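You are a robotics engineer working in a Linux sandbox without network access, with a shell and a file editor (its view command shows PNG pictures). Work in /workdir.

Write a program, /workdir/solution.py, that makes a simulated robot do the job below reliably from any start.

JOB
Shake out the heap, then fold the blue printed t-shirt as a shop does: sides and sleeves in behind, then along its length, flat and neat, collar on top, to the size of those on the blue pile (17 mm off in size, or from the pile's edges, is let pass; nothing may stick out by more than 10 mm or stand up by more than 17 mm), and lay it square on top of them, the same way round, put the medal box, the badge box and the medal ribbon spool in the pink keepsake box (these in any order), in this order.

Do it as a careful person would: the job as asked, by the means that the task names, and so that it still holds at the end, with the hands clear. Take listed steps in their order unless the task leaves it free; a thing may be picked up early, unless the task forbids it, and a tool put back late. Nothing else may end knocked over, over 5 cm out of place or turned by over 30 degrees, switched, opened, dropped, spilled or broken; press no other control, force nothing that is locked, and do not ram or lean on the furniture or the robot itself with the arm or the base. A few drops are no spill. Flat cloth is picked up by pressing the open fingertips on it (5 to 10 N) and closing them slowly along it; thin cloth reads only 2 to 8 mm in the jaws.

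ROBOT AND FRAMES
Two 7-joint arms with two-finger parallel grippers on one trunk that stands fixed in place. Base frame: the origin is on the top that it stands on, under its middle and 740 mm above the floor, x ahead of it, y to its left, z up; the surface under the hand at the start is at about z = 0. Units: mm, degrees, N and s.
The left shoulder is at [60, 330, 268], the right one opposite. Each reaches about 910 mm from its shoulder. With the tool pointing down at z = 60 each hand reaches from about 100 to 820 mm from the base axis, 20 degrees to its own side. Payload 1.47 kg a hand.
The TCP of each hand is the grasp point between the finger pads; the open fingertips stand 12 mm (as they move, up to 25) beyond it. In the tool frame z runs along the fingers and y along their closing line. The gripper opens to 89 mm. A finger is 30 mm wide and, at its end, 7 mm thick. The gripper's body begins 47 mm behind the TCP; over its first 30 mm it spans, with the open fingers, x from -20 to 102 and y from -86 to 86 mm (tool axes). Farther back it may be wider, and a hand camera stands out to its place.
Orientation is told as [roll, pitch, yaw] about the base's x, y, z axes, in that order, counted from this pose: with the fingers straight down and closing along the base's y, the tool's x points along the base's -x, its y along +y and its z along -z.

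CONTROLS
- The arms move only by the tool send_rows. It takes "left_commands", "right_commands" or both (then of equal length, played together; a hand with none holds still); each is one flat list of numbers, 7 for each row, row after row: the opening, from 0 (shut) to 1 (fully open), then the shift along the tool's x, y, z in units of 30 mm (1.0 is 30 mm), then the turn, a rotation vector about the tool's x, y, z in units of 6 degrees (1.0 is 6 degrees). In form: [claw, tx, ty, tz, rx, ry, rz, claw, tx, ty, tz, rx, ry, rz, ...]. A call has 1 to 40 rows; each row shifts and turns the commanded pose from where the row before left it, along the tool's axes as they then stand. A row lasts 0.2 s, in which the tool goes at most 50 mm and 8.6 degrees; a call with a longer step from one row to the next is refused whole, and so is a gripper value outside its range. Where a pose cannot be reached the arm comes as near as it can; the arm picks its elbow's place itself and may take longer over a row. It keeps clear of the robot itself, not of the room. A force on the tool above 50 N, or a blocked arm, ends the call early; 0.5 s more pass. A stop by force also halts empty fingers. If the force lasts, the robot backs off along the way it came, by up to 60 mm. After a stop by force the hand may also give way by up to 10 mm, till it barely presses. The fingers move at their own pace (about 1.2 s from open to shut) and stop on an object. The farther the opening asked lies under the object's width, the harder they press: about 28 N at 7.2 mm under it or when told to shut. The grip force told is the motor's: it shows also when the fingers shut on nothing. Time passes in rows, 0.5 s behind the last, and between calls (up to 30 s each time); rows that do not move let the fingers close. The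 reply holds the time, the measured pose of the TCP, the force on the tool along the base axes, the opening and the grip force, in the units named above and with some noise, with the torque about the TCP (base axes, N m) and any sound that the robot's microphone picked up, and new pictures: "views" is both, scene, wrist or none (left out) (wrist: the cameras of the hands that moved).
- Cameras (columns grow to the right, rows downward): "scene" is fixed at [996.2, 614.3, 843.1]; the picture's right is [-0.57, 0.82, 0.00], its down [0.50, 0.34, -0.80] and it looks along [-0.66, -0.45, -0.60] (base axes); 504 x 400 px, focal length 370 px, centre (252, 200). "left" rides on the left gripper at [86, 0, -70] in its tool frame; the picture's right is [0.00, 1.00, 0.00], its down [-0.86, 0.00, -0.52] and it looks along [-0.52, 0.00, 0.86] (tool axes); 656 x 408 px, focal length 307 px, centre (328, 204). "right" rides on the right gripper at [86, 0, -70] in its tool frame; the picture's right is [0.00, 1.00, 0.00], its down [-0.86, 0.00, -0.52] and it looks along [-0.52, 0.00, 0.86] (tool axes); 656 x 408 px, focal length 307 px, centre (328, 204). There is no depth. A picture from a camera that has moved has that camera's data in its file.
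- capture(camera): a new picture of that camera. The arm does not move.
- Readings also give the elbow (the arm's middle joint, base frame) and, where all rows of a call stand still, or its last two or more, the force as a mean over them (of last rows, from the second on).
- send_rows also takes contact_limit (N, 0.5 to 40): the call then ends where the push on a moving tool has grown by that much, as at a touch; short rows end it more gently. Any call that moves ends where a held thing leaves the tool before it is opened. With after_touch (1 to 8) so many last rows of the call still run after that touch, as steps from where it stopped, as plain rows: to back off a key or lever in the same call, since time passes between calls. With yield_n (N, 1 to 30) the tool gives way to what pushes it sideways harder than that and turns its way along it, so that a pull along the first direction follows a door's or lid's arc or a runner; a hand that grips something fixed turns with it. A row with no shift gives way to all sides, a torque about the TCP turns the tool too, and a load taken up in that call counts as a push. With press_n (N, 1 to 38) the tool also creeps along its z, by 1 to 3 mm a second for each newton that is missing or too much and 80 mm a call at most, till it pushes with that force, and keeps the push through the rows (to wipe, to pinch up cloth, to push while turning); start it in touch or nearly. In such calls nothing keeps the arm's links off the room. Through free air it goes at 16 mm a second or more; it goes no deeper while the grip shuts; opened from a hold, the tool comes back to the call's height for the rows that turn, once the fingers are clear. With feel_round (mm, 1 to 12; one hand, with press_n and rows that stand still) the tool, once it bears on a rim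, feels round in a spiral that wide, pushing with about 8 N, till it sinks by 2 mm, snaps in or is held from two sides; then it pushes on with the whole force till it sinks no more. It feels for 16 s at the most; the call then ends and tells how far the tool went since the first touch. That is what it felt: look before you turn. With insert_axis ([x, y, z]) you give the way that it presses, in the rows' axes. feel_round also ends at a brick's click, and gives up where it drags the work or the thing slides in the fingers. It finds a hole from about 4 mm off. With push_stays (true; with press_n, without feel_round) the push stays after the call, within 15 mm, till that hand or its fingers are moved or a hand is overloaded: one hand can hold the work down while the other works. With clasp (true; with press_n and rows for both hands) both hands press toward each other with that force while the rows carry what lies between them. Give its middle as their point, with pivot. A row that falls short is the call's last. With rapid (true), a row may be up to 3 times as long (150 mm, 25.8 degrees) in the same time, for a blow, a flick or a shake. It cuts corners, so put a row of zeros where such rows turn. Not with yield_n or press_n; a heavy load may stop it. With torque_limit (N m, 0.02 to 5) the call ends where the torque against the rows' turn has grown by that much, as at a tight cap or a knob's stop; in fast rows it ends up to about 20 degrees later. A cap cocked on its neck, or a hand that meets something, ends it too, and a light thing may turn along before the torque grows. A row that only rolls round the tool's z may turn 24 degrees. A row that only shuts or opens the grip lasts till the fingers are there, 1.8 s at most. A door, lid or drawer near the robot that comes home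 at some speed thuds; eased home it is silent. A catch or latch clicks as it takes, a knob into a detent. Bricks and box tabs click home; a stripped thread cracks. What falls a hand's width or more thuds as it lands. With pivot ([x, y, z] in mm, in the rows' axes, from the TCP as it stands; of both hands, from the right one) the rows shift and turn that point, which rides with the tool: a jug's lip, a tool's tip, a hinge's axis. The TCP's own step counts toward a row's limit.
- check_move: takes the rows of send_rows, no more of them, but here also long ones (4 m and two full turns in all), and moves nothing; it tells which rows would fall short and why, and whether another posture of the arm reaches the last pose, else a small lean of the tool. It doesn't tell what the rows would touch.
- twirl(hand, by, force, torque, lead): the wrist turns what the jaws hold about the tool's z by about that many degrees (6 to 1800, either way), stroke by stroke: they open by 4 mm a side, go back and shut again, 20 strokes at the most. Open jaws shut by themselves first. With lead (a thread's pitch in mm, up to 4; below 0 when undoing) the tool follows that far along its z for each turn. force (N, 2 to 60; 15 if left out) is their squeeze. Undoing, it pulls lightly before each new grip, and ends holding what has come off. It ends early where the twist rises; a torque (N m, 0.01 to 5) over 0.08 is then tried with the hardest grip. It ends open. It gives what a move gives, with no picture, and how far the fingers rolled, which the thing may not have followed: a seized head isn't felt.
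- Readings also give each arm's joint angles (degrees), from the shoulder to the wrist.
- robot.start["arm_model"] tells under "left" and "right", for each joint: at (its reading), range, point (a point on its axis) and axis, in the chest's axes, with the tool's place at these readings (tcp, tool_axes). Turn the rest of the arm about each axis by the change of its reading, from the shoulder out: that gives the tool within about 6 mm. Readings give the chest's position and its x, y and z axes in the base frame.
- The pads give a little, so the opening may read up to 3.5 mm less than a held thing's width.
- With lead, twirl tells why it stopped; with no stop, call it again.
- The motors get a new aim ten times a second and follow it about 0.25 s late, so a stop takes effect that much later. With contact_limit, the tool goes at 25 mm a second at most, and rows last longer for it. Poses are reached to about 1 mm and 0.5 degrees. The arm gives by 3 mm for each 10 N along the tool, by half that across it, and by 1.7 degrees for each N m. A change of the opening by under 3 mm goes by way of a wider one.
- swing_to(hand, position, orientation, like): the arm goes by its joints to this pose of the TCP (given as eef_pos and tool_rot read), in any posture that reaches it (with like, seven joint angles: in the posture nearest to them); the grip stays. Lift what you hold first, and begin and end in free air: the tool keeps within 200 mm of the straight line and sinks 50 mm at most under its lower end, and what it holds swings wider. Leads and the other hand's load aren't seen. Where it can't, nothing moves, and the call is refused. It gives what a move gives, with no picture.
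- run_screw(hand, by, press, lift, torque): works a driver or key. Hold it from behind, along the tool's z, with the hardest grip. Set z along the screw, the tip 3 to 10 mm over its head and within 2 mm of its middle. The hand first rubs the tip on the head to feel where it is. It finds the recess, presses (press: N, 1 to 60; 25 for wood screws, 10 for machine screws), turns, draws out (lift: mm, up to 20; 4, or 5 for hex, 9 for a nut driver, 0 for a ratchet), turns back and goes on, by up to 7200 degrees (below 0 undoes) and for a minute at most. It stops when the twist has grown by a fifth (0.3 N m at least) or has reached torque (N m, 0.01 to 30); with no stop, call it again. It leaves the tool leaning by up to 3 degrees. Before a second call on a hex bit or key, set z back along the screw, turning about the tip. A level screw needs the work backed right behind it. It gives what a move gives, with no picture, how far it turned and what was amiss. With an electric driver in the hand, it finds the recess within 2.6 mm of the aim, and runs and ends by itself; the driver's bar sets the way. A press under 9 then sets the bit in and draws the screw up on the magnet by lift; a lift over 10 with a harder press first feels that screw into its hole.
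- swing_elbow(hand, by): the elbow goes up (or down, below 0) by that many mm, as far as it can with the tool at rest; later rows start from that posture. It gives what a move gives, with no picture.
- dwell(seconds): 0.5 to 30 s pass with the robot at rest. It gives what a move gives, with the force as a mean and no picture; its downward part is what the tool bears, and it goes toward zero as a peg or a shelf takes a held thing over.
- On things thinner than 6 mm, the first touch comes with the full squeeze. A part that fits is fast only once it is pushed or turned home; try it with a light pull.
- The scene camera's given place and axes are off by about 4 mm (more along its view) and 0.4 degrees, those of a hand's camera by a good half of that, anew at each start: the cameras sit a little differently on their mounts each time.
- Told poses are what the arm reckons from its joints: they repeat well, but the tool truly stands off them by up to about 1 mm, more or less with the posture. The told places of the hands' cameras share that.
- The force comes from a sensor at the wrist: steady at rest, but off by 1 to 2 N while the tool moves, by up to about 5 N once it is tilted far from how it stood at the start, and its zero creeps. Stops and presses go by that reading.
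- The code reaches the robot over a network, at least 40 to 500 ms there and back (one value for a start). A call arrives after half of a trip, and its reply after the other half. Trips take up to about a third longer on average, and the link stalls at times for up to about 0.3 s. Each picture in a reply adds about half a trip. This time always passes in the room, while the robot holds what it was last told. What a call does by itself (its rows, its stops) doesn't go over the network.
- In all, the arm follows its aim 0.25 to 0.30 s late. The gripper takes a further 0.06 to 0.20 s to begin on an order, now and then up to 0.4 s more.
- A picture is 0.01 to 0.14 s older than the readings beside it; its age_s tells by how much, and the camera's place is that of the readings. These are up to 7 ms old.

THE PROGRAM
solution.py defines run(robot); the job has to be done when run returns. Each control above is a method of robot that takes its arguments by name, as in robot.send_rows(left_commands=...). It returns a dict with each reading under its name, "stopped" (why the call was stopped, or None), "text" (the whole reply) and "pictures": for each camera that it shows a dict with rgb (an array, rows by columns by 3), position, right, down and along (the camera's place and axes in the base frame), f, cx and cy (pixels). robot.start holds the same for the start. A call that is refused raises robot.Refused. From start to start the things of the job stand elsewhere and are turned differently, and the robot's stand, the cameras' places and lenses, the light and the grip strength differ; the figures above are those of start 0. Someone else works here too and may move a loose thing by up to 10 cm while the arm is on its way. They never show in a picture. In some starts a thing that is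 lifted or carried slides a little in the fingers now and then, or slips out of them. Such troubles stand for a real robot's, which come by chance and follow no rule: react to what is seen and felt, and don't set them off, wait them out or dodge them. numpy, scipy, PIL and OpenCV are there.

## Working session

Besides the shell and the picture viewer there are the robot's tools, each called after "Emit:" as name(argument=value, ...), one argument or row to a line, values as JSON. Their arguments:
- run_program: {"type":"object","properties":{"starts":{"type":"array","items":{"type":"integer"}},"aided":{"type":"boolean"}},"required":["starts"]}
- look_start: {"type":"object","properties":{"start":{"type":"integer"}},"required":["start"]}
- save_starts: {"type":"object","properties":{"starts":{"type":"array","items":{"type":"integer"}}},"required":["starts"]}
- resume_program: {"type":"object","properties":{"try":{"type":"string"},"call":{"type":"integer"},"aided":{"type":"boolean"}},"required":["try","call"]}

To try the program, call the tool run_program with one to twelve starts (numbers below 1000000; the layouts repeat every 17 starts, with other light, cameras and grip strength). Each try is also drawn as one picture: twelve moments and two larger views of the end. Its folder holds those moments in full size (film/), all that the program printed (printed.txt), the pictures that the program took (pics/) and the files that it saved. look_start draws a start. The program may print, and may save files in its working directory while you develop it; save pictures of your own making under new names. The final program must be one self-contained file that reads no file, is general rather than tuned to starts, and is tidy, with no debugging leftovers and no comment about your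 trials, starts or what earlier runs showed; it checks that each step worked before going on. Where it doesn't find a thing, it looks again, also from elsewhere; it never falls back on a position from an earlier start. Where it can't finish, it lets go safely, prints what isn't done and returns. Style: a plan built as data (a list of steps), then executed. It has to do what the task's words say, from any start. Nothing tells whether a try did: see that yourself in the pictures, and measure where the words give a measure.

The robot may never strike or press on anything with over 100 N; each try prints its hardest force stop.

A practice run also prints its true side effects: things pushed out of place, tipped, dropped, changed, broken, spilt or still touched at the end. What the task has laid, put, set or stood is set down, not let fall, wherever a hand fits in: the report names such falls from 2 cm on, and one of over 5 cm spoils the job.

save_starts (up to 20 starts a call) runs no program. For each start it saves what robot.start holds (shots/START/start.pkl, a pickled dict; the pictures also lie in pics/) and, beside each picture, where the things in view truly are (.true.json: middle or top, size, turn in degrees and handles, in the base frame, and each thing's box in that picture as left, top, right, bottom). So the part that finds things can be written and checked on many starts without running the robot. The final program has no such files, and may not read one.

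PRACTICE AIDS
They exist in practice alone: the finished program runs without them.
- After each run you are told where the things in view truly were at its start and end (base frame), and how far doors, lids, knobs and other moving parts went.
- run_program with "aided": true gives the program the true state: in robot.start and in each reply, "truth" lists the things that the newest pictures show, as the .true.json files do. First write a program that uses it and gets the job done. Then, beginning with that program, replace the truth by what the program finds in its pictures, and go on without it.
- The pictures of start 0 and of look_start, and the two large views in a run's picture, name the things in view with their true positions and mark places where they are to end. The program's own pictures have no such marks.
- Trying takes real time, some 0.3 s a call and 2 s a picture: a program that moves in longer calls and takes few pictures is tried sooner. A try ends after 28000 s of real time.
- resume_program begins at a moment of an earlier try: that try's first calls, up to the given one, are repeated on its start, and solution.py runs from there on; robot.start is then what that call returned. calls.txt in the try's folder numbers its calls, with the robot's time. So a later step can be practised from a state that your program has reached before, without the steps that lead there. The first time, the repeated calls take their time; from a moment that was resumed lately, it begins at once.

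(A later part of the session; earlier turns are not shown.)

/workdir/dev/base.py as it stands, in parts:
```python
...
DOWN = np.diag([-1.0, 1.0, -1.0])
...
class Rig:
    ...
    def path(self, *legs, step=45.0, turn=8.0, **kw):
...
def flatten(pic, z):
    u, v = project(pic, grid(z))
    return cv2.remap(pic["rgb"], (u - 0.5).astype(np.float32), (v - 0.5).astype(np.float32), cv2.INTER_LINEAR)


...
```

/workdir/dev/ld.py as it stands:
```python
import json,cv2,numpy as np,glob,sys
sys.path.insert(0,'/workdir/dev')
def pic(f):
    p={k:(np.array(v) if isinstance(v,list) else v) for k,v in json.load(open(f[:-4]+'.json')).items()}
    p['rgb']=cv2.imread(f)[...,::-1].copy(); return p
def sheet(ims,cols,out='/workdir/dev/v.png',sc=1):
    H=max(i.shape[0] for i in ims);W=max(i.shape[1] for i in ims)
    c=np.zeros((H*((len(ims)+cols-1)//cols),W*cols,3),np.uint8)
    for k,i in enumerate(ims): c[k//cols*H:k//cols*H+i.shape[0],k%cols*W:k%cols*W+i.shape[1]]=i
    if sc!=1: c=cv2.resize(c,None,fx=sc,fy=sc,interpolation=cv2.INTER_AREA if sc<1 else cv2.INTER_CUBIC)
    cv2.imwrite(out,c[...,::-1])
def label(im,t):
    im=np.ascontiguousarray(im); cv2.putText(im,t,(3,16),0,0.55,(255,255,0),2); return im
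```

Emit:
run_program(
  starts=[0,3,15,1,14,4,11,13],
  aided=true,
)

```text
start 0: the program ran to its end; ended at 90 s after 33 calls; force stops 0; side effects: none; picture: runs/007_start0/film.png
truly, at the start (base frame, mm): blue printed t-shirt middle [487.0, 106.0, 37.0], its own corners (two of the hem, then the upper outer ends) [[480.0, 64.0, 1.0], [461.0, 114.0, 2.0], [485.0, 208.0, 1.0], [546.0, 67.0, 1.0]], the middle of its top edge [469.0, 148.0, 41.0], 19% lying open; medal box middle [356.0, -198.0, 19.0], turned 70.0 degrees; keepsake box top [609.0, -263.0, 4.0], turned -13.0 degrees; badge box middle [380.0, -130.0, 20.0], turned 70.0 degrees; medal ribbon spool middle [441.0, -190.0, 21.0], turned 70.0 degrees; folded blue t-shirt middle [496.0, 473.0, 39.0], turned 98.0 degrees; keepsake board middle [400.0, -175.0, 4.0], turned 70.0 degrees; folded blue t-shirt middle [494.0, 470.0, 18.0], turned 96.0 degrees; shirt board middle [493.0, 470.0, 4.0], turned 97.0 degrees; pink keepsake box middle [609.0, -263.0, 23.0], turned -13.0 degrees; shirt tub middle [192.0, 557.0, 45.0], turned 90.0 degrees
truly, at the end (base frame, mm): blue printed t-shirt middle [243.0, 82.0, 15.0], its own corners (two of the hem, then the upper outer ends) [[404.0, 172.0, 9.0], [213.0, 214.0, 38.0], [225.0, 192.0, 20.0], [357.0, -101.0, 12.0]], the middle of its top edge [169.0, -22.0, 3.0], 43% lying open; medal box middle [356.0, -198.0, 19.0], turned 70.0 degrees; keepsake box top [609.0, -263.0, 4.0], turned -13.0 degrees; badge box middle [380.0, -130.0, 20.0], turned 70.0 degrees; medal ribbon spool middle [441.0, -190.0, 21.0], turned 70.0 degrees; folded blue t-shirt middle [494.0, 470.0, 18.0], turned 96.0 degrees; folded blue t-shirt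 middle [496.0, 473.0, 39.0], turned 98.0 degrees; shirt board middle [493.0, 470.0, 4.0], turned 97.0 degrees; keepsake board middle [400.0, -175.0, 4.0], turned 70.0 degrees; shirt tub middle [192.0, 557.0, 45.0], turned 90.0 degrees
FAILED

start 3: the program ran to its end; ended at 81 s after 32 calls; force stops 0; side effects: none; picture: runs/007_start3/film.png
truly, at the start (base frame, mm): blue printed t-shirt middle [487.0, 106.0, 37.0], its own corners (two of the hem, then the upper outer ends) [[480.0, 64.0, 1.0], [461.0, 114.0, 2.0], [485.0, 208.0, 1.0], [546.0, 67.0, 1.0]], the middle of its top edge [469.0, 148.0, 41.0], 19% lying open; medal box middle [490.0, -191.0, 19.0], turned 61.0 degrees; keepsake box top [538.0, -368.0, 4.0], turned 91.0 degrees; badge box middle [525.0, -128.0, 20.0], turned 61.0 degrees; medal ribbon spool middle [576.0, -197.0, 21.0], turned 61.0 degrees; keepsake board middle [537.0, -176.0, 4.0], turned 61.0 degrees; pink keepsake box middle [538.0, -368.0, 23.0], turned 91.0 degrees; folded blue t-shirt middle [512.0, 456.0, 39.0], turned 88.0 degrees; folded blue t-shirt middle [509.0, 453.0, 18.0], turned 87.0 degrees
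truly, at the end (base frame, mm): blue printed t-shirt middle [247.0, 16.0, 16.0], its own corners (two of the hem, then the upper outer ends) [[319.0, 163.0, 2.0], [162.0, 73.0, 45.0], [297.0, 53.0, 1.0], [381.0, -97.0, 2.0]], the middle of its top edge [302.0, -98.0, 4.0], 33% lying open; medal box middle [490.0, -191.0, 19.0], turned 61.0 degrees; keepsake box top [538.0, -368.0, 4.0], turned 91.0 degrees; badge box middle [525.0, -128.0, 20.0], turned 61.0 degrees; medal ribbon spool middle [576.0, -197.0, 21.0], turned 61.0 degrees

start 15: the program ran to its end; ended at 160 s after 52 calls; force stops 0; side effects: none; picture: runs/007_start15/film.png
truly, at the start (base frame, mm): blue printed t-shirt middle [487.0, 107.0, 37.0], its own corners (two of the hem, then the upper outer ends) [[480.0, 64.0, 1.0], [461.0, 114.0, 2.0], [485.0, 209.0, 1.0], [546.0, 68.0, 1.0]], the middle of its top edge [469.0, 148.0, 41.0], 19% lying open; medal box middle [387.0, -168.0, 19.0], turned 21.0 degrees; keepsake box top [551.0, -392.0, 4.0], turned 85.0 degrees; badge box middle [454.0, -142.0, 20.0], turned 21.0 degrees; medal ribbon spool middle [449.0, -228.0, 21.0], turned 21.0 degrees; keepsake board middle [433.0, -187.0, 4.0], turned 21.0 degrees; pink keepsake box middle [551.0, -392.0, 23.0], turned 85.0 degrees
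truly, at the end (base frame, mm): blue printed t-shirt middle [306.0, 31.0, 6.0], its own corners (two of the hem, then the upper outer ends) [[498.0, -110.0, 43.0], [502.0, 161.0, 2.0], [221.0, 282.0, 12.0], [230.0, -213.0, 15.0]], the middle of its top edge [292.0, 37.0, 6.0], 71% lying open; medal box middle [400.0, -158.0, 19.0], turned 20.0 degrees; keepsake box top [551.0, -392.0, 4.0], turned 85.0 degrees; badge box middle [468.0, -133.0, 20.0], turned 20.0 degrees; medal ribbon spool middle [461.0, -219.0, 21.0], turned 20.0 degrees

start 1: the program ran to its end; ended at 119 s after 42 calls; force stops 0; side effects: none; picture: runs/007_start1/film.png
truly, at the start (base frame, mm): blue printed t-shirt middle [453.0, 123.0, 37.0], its own corners (two of the hem, then the upper outer ends) [[460.0, 166.0, 1.0], [479.0, 116.0, 2.0], [455.0, 21.0, 1.0], [394.0, 162.0, 1.0]], the middle of its top edge [471.0, 81.0, 39.0], 19% lying open; medal box middle [408.0, -236.0, 19.0], turned 114.0 degrees; keepsake box top [471.0, -391.0, 4.0], turned 87.0 degrees; badge box middle [378.0, -170.0, 20.0], turned 114.0 degrees; medal ribbon spool middle [464.0, -171.0, 21.0], turned 114.0 degrees; keepsake board middle [424.0, -189.0, 4.0], turned 114.0 degrees; folded blue t-shirt middle [535.0, 414.0, 39.0], turned 82.0 degrees; folded blue t-shirt middle [532.0, 411.0, 18.0], turned 80.0 degrees; shirt board middle [531.0, 412.0, 4.0], turned 81.0 degrees
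truly, at the end (base frame, mm): blue printed t-shirt middle [333.0, -14.0, 14.0], its own corners (two of the hem, then the upper outer ends) [[237.0, 202.0, 15.0], [363.0, 123.0, 2.0], [416.0, -90.0, 1.0], [360.0, -53.0, 57.0]], the middle of its top edge [372.0, -111.0, 52.0], 57% lying open; medal box middle [408.0, -236.0, 19.0], turned 114.0 degrees; keepsake box top [471.0, -391.0, 4.0], turned 87.0 degrees; badge box middle [378.0, -170.0, 20.0], turned 114.0 degrees; medal ribbon spool middle [464.0, -171.0, 21.0], turned 114.0 degrees

start 14: the program ran to its end; ended at 124 s after 52 calls; force stops 0; side effects: none; picture: runs/007_start14/film.png
truly, at the start (base frame, mm): blue printed t-shirt middle [453.0, 123.0, 37.0], its own corners (two of the hem, then the upper outer ends) [[460.0, 166.0, 1.0], [479.0, 116.0, 2.0], [455.0, 21.0, 1.0], [394.0, 162.0, 1.0]], the middle of its top edge [471.0, 81.0, 39.0], 19% lying open; medal box middle [444.0, -233.0, 19.0], turned 148.0 degrees; keepsake box top [571.0, -384.0, 4.0], turned 77.0 degrees; badge box middle [383.0, -195.0, 20.0], turned 148.0 degrees; medal ribbon spool middle [454.0, -148.0, 21.0], turned 148.0 degrees; keepsake board middle [431.0, -185.0, 4.0], turned 148.0 degrees; folded blue t-shirt middle [526.0, 483.0, 39.0], turned 80.0 degrees; folded blue t-shirt middle [523.0, 480.0, 18.0], turned 78.0 degrees; shirt board middle [522.0, 481.0, 4.0], turned 79.0 degrees
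truly, at the end (base frame, mm): blue printed t-shirt middle [253.0, 63.0, 12.0], its own corners (two of the hem, then the upper outer ends) [[449.0, 204.0, 10.0], [195.0, 225.0, 9.0], [197.0, -102.0, 27.0], [209.0, 199.0, 10.0]], the middle of its top edge [273.0, -49.0, 6.0], 40% lying open; medal box middle [444.0, -233.0, 19.0], turned 148.0 degrees; keepsake box top [571.0, -384.0, 4.0], turned 77.0 degrees; badge box middle [383.0, -195.0, 20.0], turned 148.0 degrees; medal ribbon spool middle [454.0, -148.0, 21.0], turned 148.0 degrees

start 4: the program ran to its end; ended at 93 s after 32 calls; force stops 0; side effects: none; picture: runs/007_start4/film.png
truly, at the start (base frame, mm): blue printed t-shirt middle [475.0, 102.0, 33.0], its own corners (two of the hem, then the upper outer ends) [[555.0, 110.0, 2.0], [482.0, 93.0, 1.0], [429.0, 202.0, 1.0], [531.0, 32.0, 1.0]], the middle of its top edge [383.0, 126.0, 2.0], 20% lying open; medal box middle [486.0, -226.0, 19.0], turned 164.0 degrees; keepsake box top [536.0, -364.0, 4.0], turned 90.0 degrees; badge box middle [417.0, -206.0, 20.0], turned 164.0 degrees; medal ribbon spool middle [473.0, -141.0, 21.0], turned 164.0 degrees; folded blue t-shirt middle [537.0, 420.0, 39.0], turned 97.0 degrees; folded blue t-shirt middle [535.0, 417.0, 18.0], turned 95.0 degrees; shirt board middle [534.0, 418.0, 4.0], turned 96.0 degrees; keepsake board middle [461.0, -183.0, 4.0], turned 164.0 degrees; pink keepsake box middle [536.0, -364.0, 23.0], turned 90.0 degrees
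truly, at the end (base frame, mm): blue printed t-shirt middle [238.0, 9.0, 9.0], its own corners (two of the hem, then the upper outer ends) [[241.0, 248.0, 6.0], [397.0, 143.0, 6.0], [346.0, -177.0, 13.0], [309.0, -7.0, 5.0]], the middle of its top edge [203.0, -164.0, 31.0], 50% lying open; medal box middle [486.0, -226.0, 19.0], turned 164.0 degrees; keepsake box top [536.0, -364.0, 4.0], turned 90.0 degrees; badge box middle [417.0, -206.0, 20.0], turned 164.0 degrees; medal ribbon spool middle [473.0, -141.0, 21.0], turned 164.0 degrees

start 11: the program ran to its end; ended at 93 s after 34 calls; force stops 1, the hardest at 50 N; side effects: keepsake board is still touched; leavers tee is still touched; picture: runs/007_start11/film.png
truly, at the start (base frame, mm): blue printed t-shirt middle [475.0, 102.0, 33.0], its own corners (two of the hem, then the upper outer ends) [[555.0, 110.0, 2.0], [482.0, 93.0, 1.0], [429.0, 202.0, 1.0], [531.0, 32.0, 1.0]], the middle of its top edge [383.0, 126.0, 2.0], 20% lying open; medal box middle [403.0, -223.0, 19.0], turned 161.0 degrees; keepsake box top [503.0, -375.0, 4.0], turned 88.0 degrees; badge box middle [334.0, -200.0, 20.0], turned 161.0 degrees; medal ribbon spool middle [393.0, -138.0, 21.0], turned 161.0 degrees; folded blue t-shirt middle [477.0, 399.0, 39.0], turned 85.0 degrees; keepsake board middle [379.0, -180.0, 4.0], turned 161.0 degrees; folded blue t-shirt middle [474.0, 396.0, 18.0], turned 84.0 degrees; shirt board middle [473.0, 397.0, 4.0], turned 84.0 degrees; pink keepsake box middle [503.0, -375.0, 23.0], turned 88.0 degrees
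truly, at the end (base frame, mm): blue printed t-shirt middle [247.0, 24.0, 9.0], its own corners (two of the hem, then the upper outer ends) [[242.0, -174.0, 15.0], [341.0, -11.0, 14.0], [164.0, 271.0, 1.0], [378.0, -93.0, 1.0]], the middle of its top edge [364.0, 139.0, 5.0], 52% lying open; medal box middle [403.0, -224.0, 19.0], turned 162.0 degrees; keepsake box top [503.0, -375.0, 4.0], turned 88.0 degrees; badge box middle [334.0, -201.0, 20.0], turned 162.0 degrees; medal ribbon spool middle [393.0, -138.0, 21.0], turned 162.0 degrees; keepsake board middle [379.0, -180.0, 4.0], turned 162.0 degrees; shirt tub middle [149.0, 538.0, 45.0], turned 95.0 degrees; folded blue t-shirt middle [474.0, 396.0, 18.0], turned 84.0 degrees; pink keepsake box middle [503.0, -375.0, 23.0], turned 88.0 degrees; shirt board middle [473.0, 397.0, 4.0], turned 84.0 degrees; folded blue t-shirt middle [477.0, 399.0, 39.0], turned 85.0 degrees; starry model base middle [380.0, 15.0, -351.0], turned 90.0 degrees
FAILED

start 13: the program ran to its end; ended at 113 s after 42 calls; force stops 0; side effects: leavers tee is still touched; picture: runs/007_start13/film.png
truly, at the start (base frame, mm): blue printed t-shirt middle [475.0, 102.0, 33.0], its own corners (two of the hem, then the upper outer ends) [[555.0, 110.0, 2.0], [482.0, 93.0, 1.0], [429.0, 202.0, 1.0], [531.0, 32.0, 1.0]], the middle of its top edge [383.0, 126.0, 2.0], 20% lying open; medal box middle [417.0, -193.0, 19.0], turned 65.0 degrees; keepsake box top [521.0, -379.0, 4.0], turned 67.0 degrees; badge box middle [447.0, -128.0, 20.0], turned 65.0 degrees; medal ribbon spool middle [503.0, -194.0, 21.0], turned 65.0 degrees; keepsake board middle [463.0, -175.0, 4.0], turned 65.0 degrees; folded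 blue t-shirt middle [516.0, 442.0, 39.0], turned 81.0 degrees; folded blue t-shirt middle [513.0, 440.0, 18.0], turned 79.0 degrees; shirt board middle [512.0, 441.0, 4.0], turned 80.0 degrees; pink keepsake box middle [521.0, -379.0, 23.0], turned 67.0 degrees
truly, at the end (base frame, mm): blue printed t-shirt middle [422.0, 243.0, 168.0], its own corners (two of the hem, then the upper outer ends) [[399.0, 208.0, 185.0], [406.0, 242.0, 440.0], [396.0, 207.0, 123.0], [444.0, 199.0, 1.0]], the middle of its top edge [508.0, 253.0, 21.0], 12% lying open; medal box middle [417.0, -193.0, 19.0], turned 65.0 degrees; keepsake box top [521.0, -379.0, 4.0], turned 67.0 degrees; badge box middle [447.0, -128.0, 20.0], turned 65.0 degrees; medal ribbon spool middle [503.0, -194.0, 21.0], turned 65.0 degrees
```

```bash
cd /workdir; for d in runs/007*; do echo $d $(grep -E '^(tail|dist|STOP|SHORT|pair)|Error' $d/log.txt | sed -E 's/ u \[.*\]//; s/\|.*//' | tr '\n' ';') $(grep -oE 'open [0-9.]+' $d/log.txt | tail -1) $(grep -oE 't [0-9.]+ wall [0-9]+' $d/log.txt | tail -1); done
```

```text
runs/007_start0 tail [522. 76.] len 307;tail [378. 116.] len 158;tail [428. 154.] len 209;dist 340;SHORT t 89.5 wall 1268 ; open 0.43 t 89.5 wall 1268
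runs/007_start1 tail [528. 152.] len 311;tail [558. 190.] len 343;tail [546. 42.] len 333;dist 458;dist 294;pair too close; open 0.57 t 118.8 wall 1220
runs/007_start11 tail [426. 126.] len 207;tail [450. 108.] len 231;tail [534. 136.] len 315;dist 437;STOP stopped in row 2 (right hand): the force on the tool passed its limit at 50 N (the readings are from after the t 92.7 wall 1050 ; open 0.52 t 92.7 wall 1050
runs/007_start13 tail [428. 94.] len 209;tail [356. 74.] len 147;tail [536. 174.] len 322;dist 465;dist 287;pair too close; open 0.12 t 113.1 wall 1300
runs/007_start14 tail [552. 100.] len 332;tail [528. 88.] len 311;tail [518. 138.] len 299;dist 413;dist 310;dist 300; open 0.4 t 124.0 wall 1412
runs/007_start15 tail [584. 76.] len 368;tail [452. 92.] len 233;tail [618. 110.] len 399;dist 474;dist 502;dist 492; open 0.71 t 159.2 wall 1479
runs/007_start3 tail [520. 74.] len 305;tail [432. 158.] len 217;tail [432. 184.] len 219;dist 342;pair too close; open 0.33 t 80.9 wall 974
runs/007_start4 tail [400. 216.] len 199;tail [600. 150.] len 382;tail [606. 152.] len 387;dist 438;pair too close; open 0.5 t 92.6 wall 983
```

```bash
cd /workdir
cat > dev/tv.py <<'E'
import sys; sys.path.insert(0,'/workdir/dev')
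from ld import *; from base import *
def top(run,n,z=5):
    fs=glob.glob(f'/workdir/runs/{run}/pics/{n}_[lr]*.png'); F=[flatten(pic(f),z).astype(float) for f in fs]
    if len(F)==1: return F[0].astype(np.uint8)
    ok=[ndi.binary_erosion(f.max(2)>55,iterations=2)+1e-3 for f in F]
    return ((F[0]*ok[0][...,None]+F[1]*ok[1][...,None])/(ok[0]+ok[1])[...,None]).astype(np.uint8)
def nums(run): return sorted({f.split('/')[-1][:3] for f in glob.glob(f'/workdir/runs/{run}/pics/*_[lr]*.png')})
if __name__=='__main__':
    ims=[]
    for run in sys.argv[3:]:
        N=nums(run)[2:]; k=int(sys.argv[1])
        for n in N[:k]: ims.append(label(top(run,n)[30:360,110:450].copy(),run[9:]+' '+n))
        ims+=[ims[0]*0]*(k-len(N[:k]))
    sheet(ims,int(sys.argv[1]),sc=float(sys.argv[2]))
E
python3 dev/tv.py 6 0.75 007_start15 007_start14 007_start1 007_start4 007_start11 007_start13
```

```text
(no output)
```

View /workdir/dev/v.png

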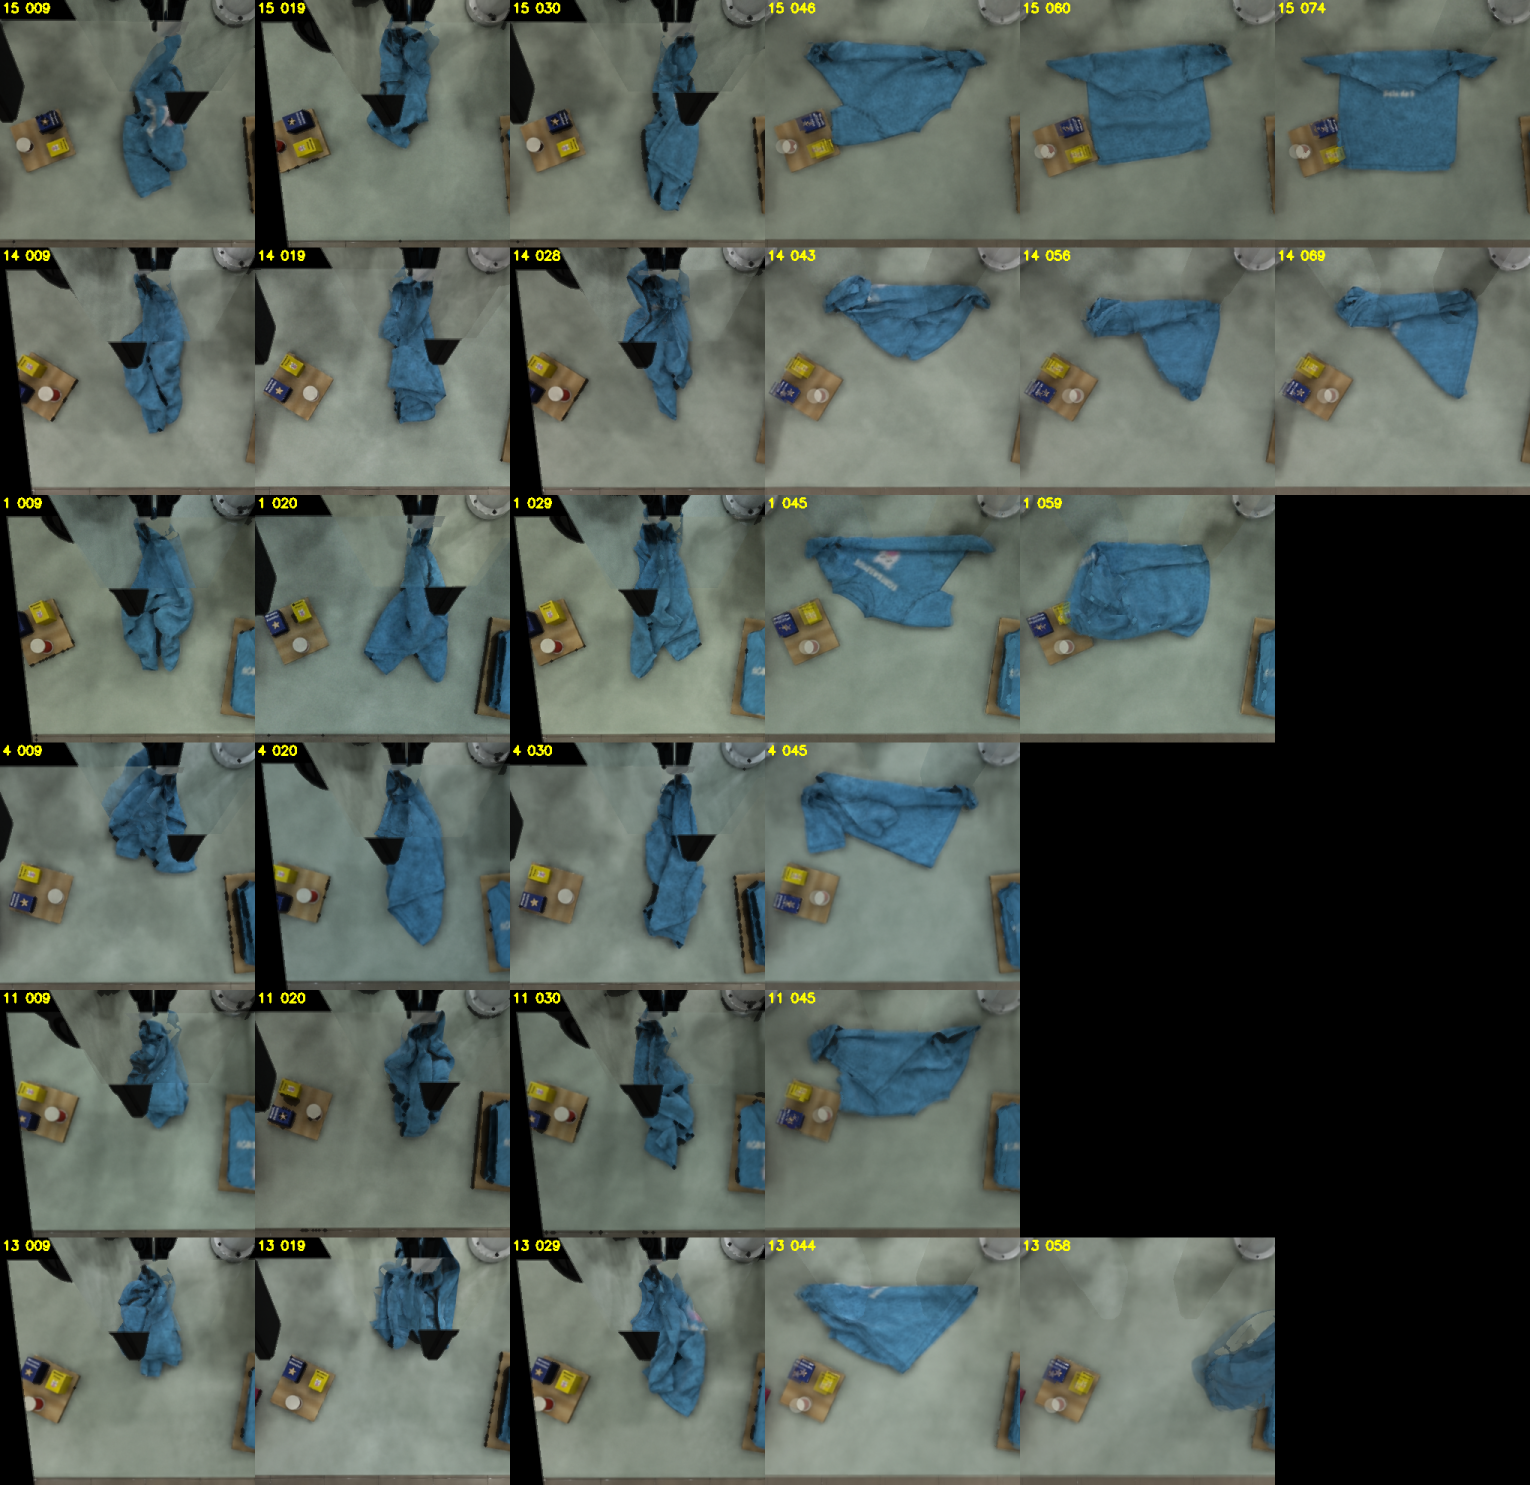

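```bash
cd /workdir
python3 - <<'E'
import sys; sys.path.insert(0,'dev')
from ld import *; import base; from base import *
base.MM=0.8; base.X0=160; base.Y0=-260; base.NX=470; base.NY=720
ims=[flatten(pic(f'runs/{r}/pics/{n}.png'),4) for r,n in [('007_start15','074_left'),('007_start1','045_left'),('007_start15','046_left'),('007_start4','045_right')]]
ims=[np.clip(i*1.5,0,255).astype(np.uint8) for i in ims]
sheet(ims,2)
E
grep -E '^(pressed|pinched)' runs/007_start15/log.txt runs/007_start3/log.txt -h | sed -E 's/ e-?[0-9]+//g; s/wall [0-9]+//' | cut -c1-130 | head -22
```

```text
pressed t 7.0  | l [461,194,29] [0,0,138] F[-1,0,4] w36.0 | r [420,-230,475] [0,0,-180] F[0,0,0] w88.8
pinched t 9.5  | l [460,195,86] [0,0,138] F[0,0,0] w7.2 | r [420,-230,475] [0,0,-180] F[0,0,0] w88.8
pressed t 24.7  | l [420,400,425] [0,0,-180] F[0,0,0] w39.6 | r [565,82,28] [0,0,163] F[0,0,1] w35.2
pinched t 27.2  | l [420,400,425] [0,0,-180] F[0,0,0] w39.6 | r [565,82,86] [0,0,163] F[0,0,0] w6.0
pressed t 44.5  | l [433,88,28] [0,0,-167] F[0,0,1] w35.2 | r [420,-160,426] [0,0,180] F[0,0,0] w39.6
pinched t 51.6  | l [433,88,88] [0,0,-167] F[0,0,0] w5.2 | r [420,-160,426] [0,0,180] F[0,0,0] w39.6
pressed t 65.5  | l [223,127,96] [-7,-6,-180] F[0,0,0] w4.4 | r [600,117,33] [-5,3,159] F[0,-1,5] w36.0
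pinched t 72.7  | l [223,127,96] [-7,-6,-180] F[0,0,0] w4.4 | r [598,116,87] [-5,3,159] F[0,0,-1] w6.0
pressed t 98.6  | l [236,258,26] [19,-22,116] F[3,3,13] w36.8 | r [426,-95,32] [0,0,119] F[-2,-2,12] w36.0
pinched t 104.9  | l [233,257,82] [19,-22,116] F[0,-1,-1] w3.2 | r [425,-96,87] [0,0,119] F[0,0,0] w4.4
pressed t 132.1  | l [234,233,25] [22,-12,88] F[2,0,3] w37.2 | r [242,-190,26] [15,11,92] F[1,0,4] w35.6
pinched t 138.6  | l [232,233,84] [22,-12,88] F[0,0,-1] w2.8 | r [240,-191,85] [15,11,92] F[0,0,0] w5.6
pressed t 6.4  | l [459,198,28] [0,0,138] F[0,0,3] w35.6 | r [420,-230,475] [0,0,-180] F[0,0,0] w88.9
pinched t 8.8  | l [458,199,86] [0,0,138] F[0,0,0] w6.8 | r [420,-230,475] [0,0,-180] F[0,0,0] w88.9
pressed t 24.3  | l [420,400,426] [0,0,180] F[0,0,0] w40.3 | r [502,81,30] [0,0,161] F[0,0,5] w35.6
pinched t 27.8  | l [420,400,426] [0,0,180] F[0,0,0] w40.3 | r [501,82,86] [0,0,161] F[0,0,0] w4.7
pressed t 43.0  | l [413,157,30] [0,0,-177] F[-1,0,7] w36.0 | r [420,-159,426] [0,0,180] F[0,0,0] w40.0
pinched t 49.8  | l [412,157,87] [0,0,-177] F[0,0,0] w2.5 | r [420,-159,426] [0,0,180] F[0,0,0] w40.0
pressed t 61.5  | l [223,127,96] [-7,-6,-180] F[0,0,0] w2.5 | r [415,177,30] [0,0,-157] F[0,1,5] w36.0
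pinched t 64.4  | l [223,127,96] [-7,-6,-180] F[0,0,0] w2.5 | r [414,176,88] [0,0,-157] F[0,0,0] w2.5
```

View /workdir/dev/v.png

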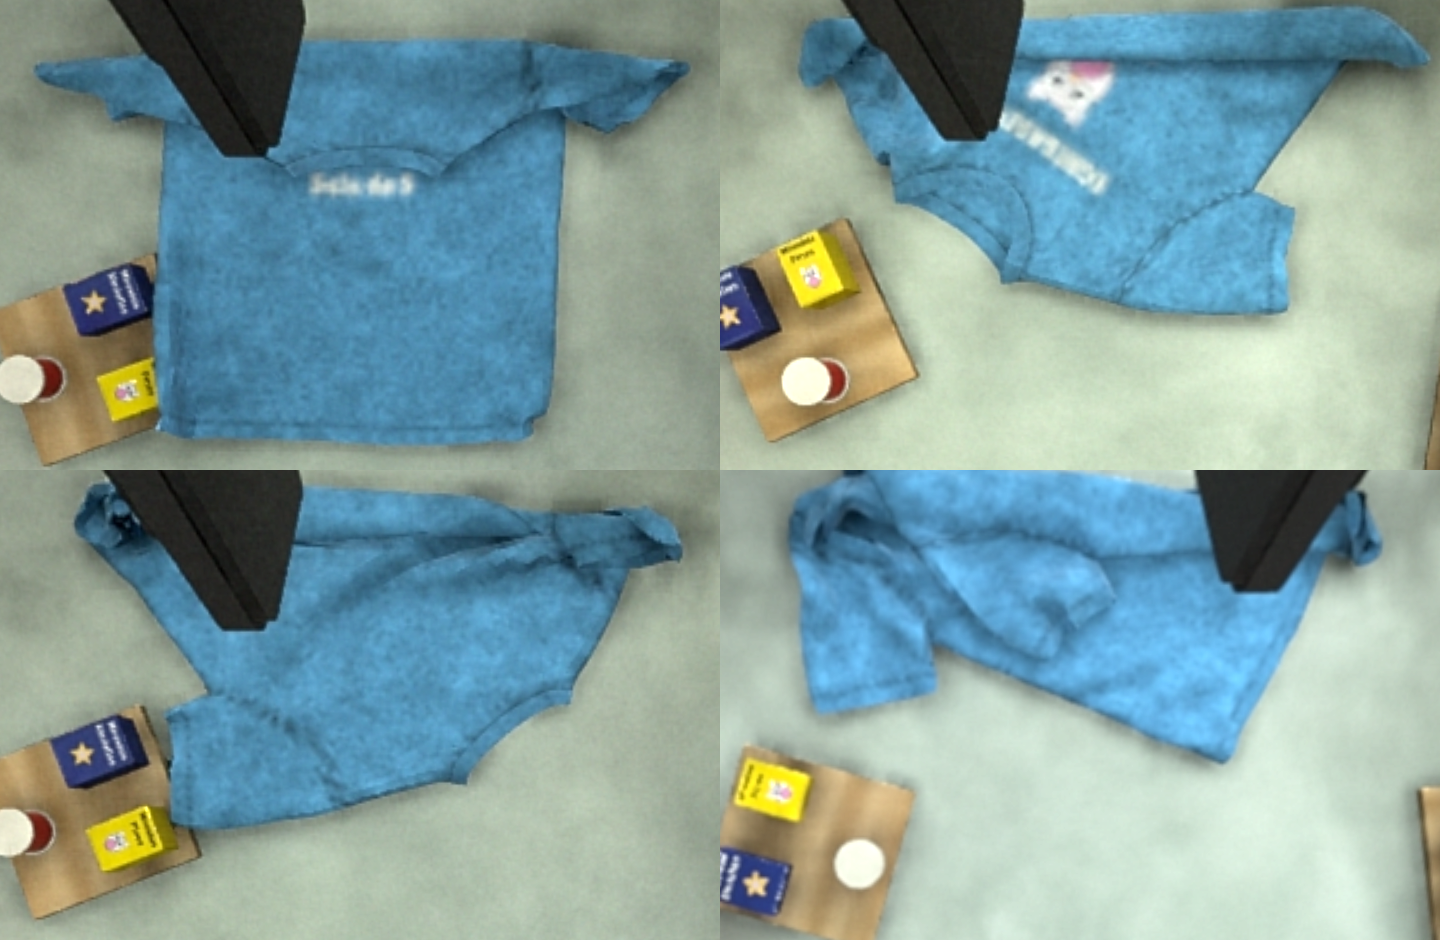

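```bash
cd /workdir
python3 - <<'E'
import sys; sys.path.insert(0,'dev')
from ld import *; import pickle
A=[]
for i in range(17):
    s=pickle.load(open(f'shots/{i}/start.pkl','rb'))
    for h in ('left','right'):
        p=s['pictures'][h]
        if i<17 and h=='left': print(p['f'],p['rgb'].shape[:2],end='; ')
        u,v=np.meshgrid(np.linspace(-1.1,1.1,441),np.linspace(-.7,.7,281))
        im=cv2.remap(p['rgb'],(u*p['f']+p['cx']).astype(np.float32),(v*p['f']+p['cy']).astype(np.float32),1,borderValue=(255,255,255))
        A.append(im.max(2)<50)
m=np.mean(A,0)>0.25
m=cv2.morphologyEx(m.astype(np.uint8),cv2.MORPH_CLOSE,np.ones((7,7)))
for c in cv2.findContours(m,cv2.RETR_EXTERNAL,1)[0]:
    if cv2.contourArea(c)>500: print('\n',((cv2.approxPolyDP(c,2.5,True)[:,0]-(220,140))*0.005).round(2).tolist())
E
```

```text
306.8 (408, 656); 306.8 (408, 656); 306.8 (408, 656); 306.8 (408, 656); 306.8 (408, 656); 306.8 (408, 656); 306.8 (408, 656); 306.8 (408, 656); 306.8 (408, 656); 306.8 (408, 656); 306.8 (408, 656); 306.8 (408, 656); 306.8 (408, 656); 306.8 (408, 656); 306.8 (408, 656); 306.8 (408, 656); 306.8 (408, 656); 
 [[0.4, 0.19], [0.36, 0.37], [0.48, 0.66], [0.94, 0.66], [0.92, 0.65], [0.91, 0.62], [0.88, 0.62], [0.8, 0.54], [0.72, 0.5], [0.48, 0.18], [0.44, 0.17]]

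 [[-0.41, 0.19], [-0.48, 0.17], [-0.52, 0.2], [-0.72, 0.48], [-0.76, 0.52], [-0.87, 0.58], [-0.94, 0.66], [-0.46, 0.66], [-0.42, 0.53], [-0.34, 0.4]]
```

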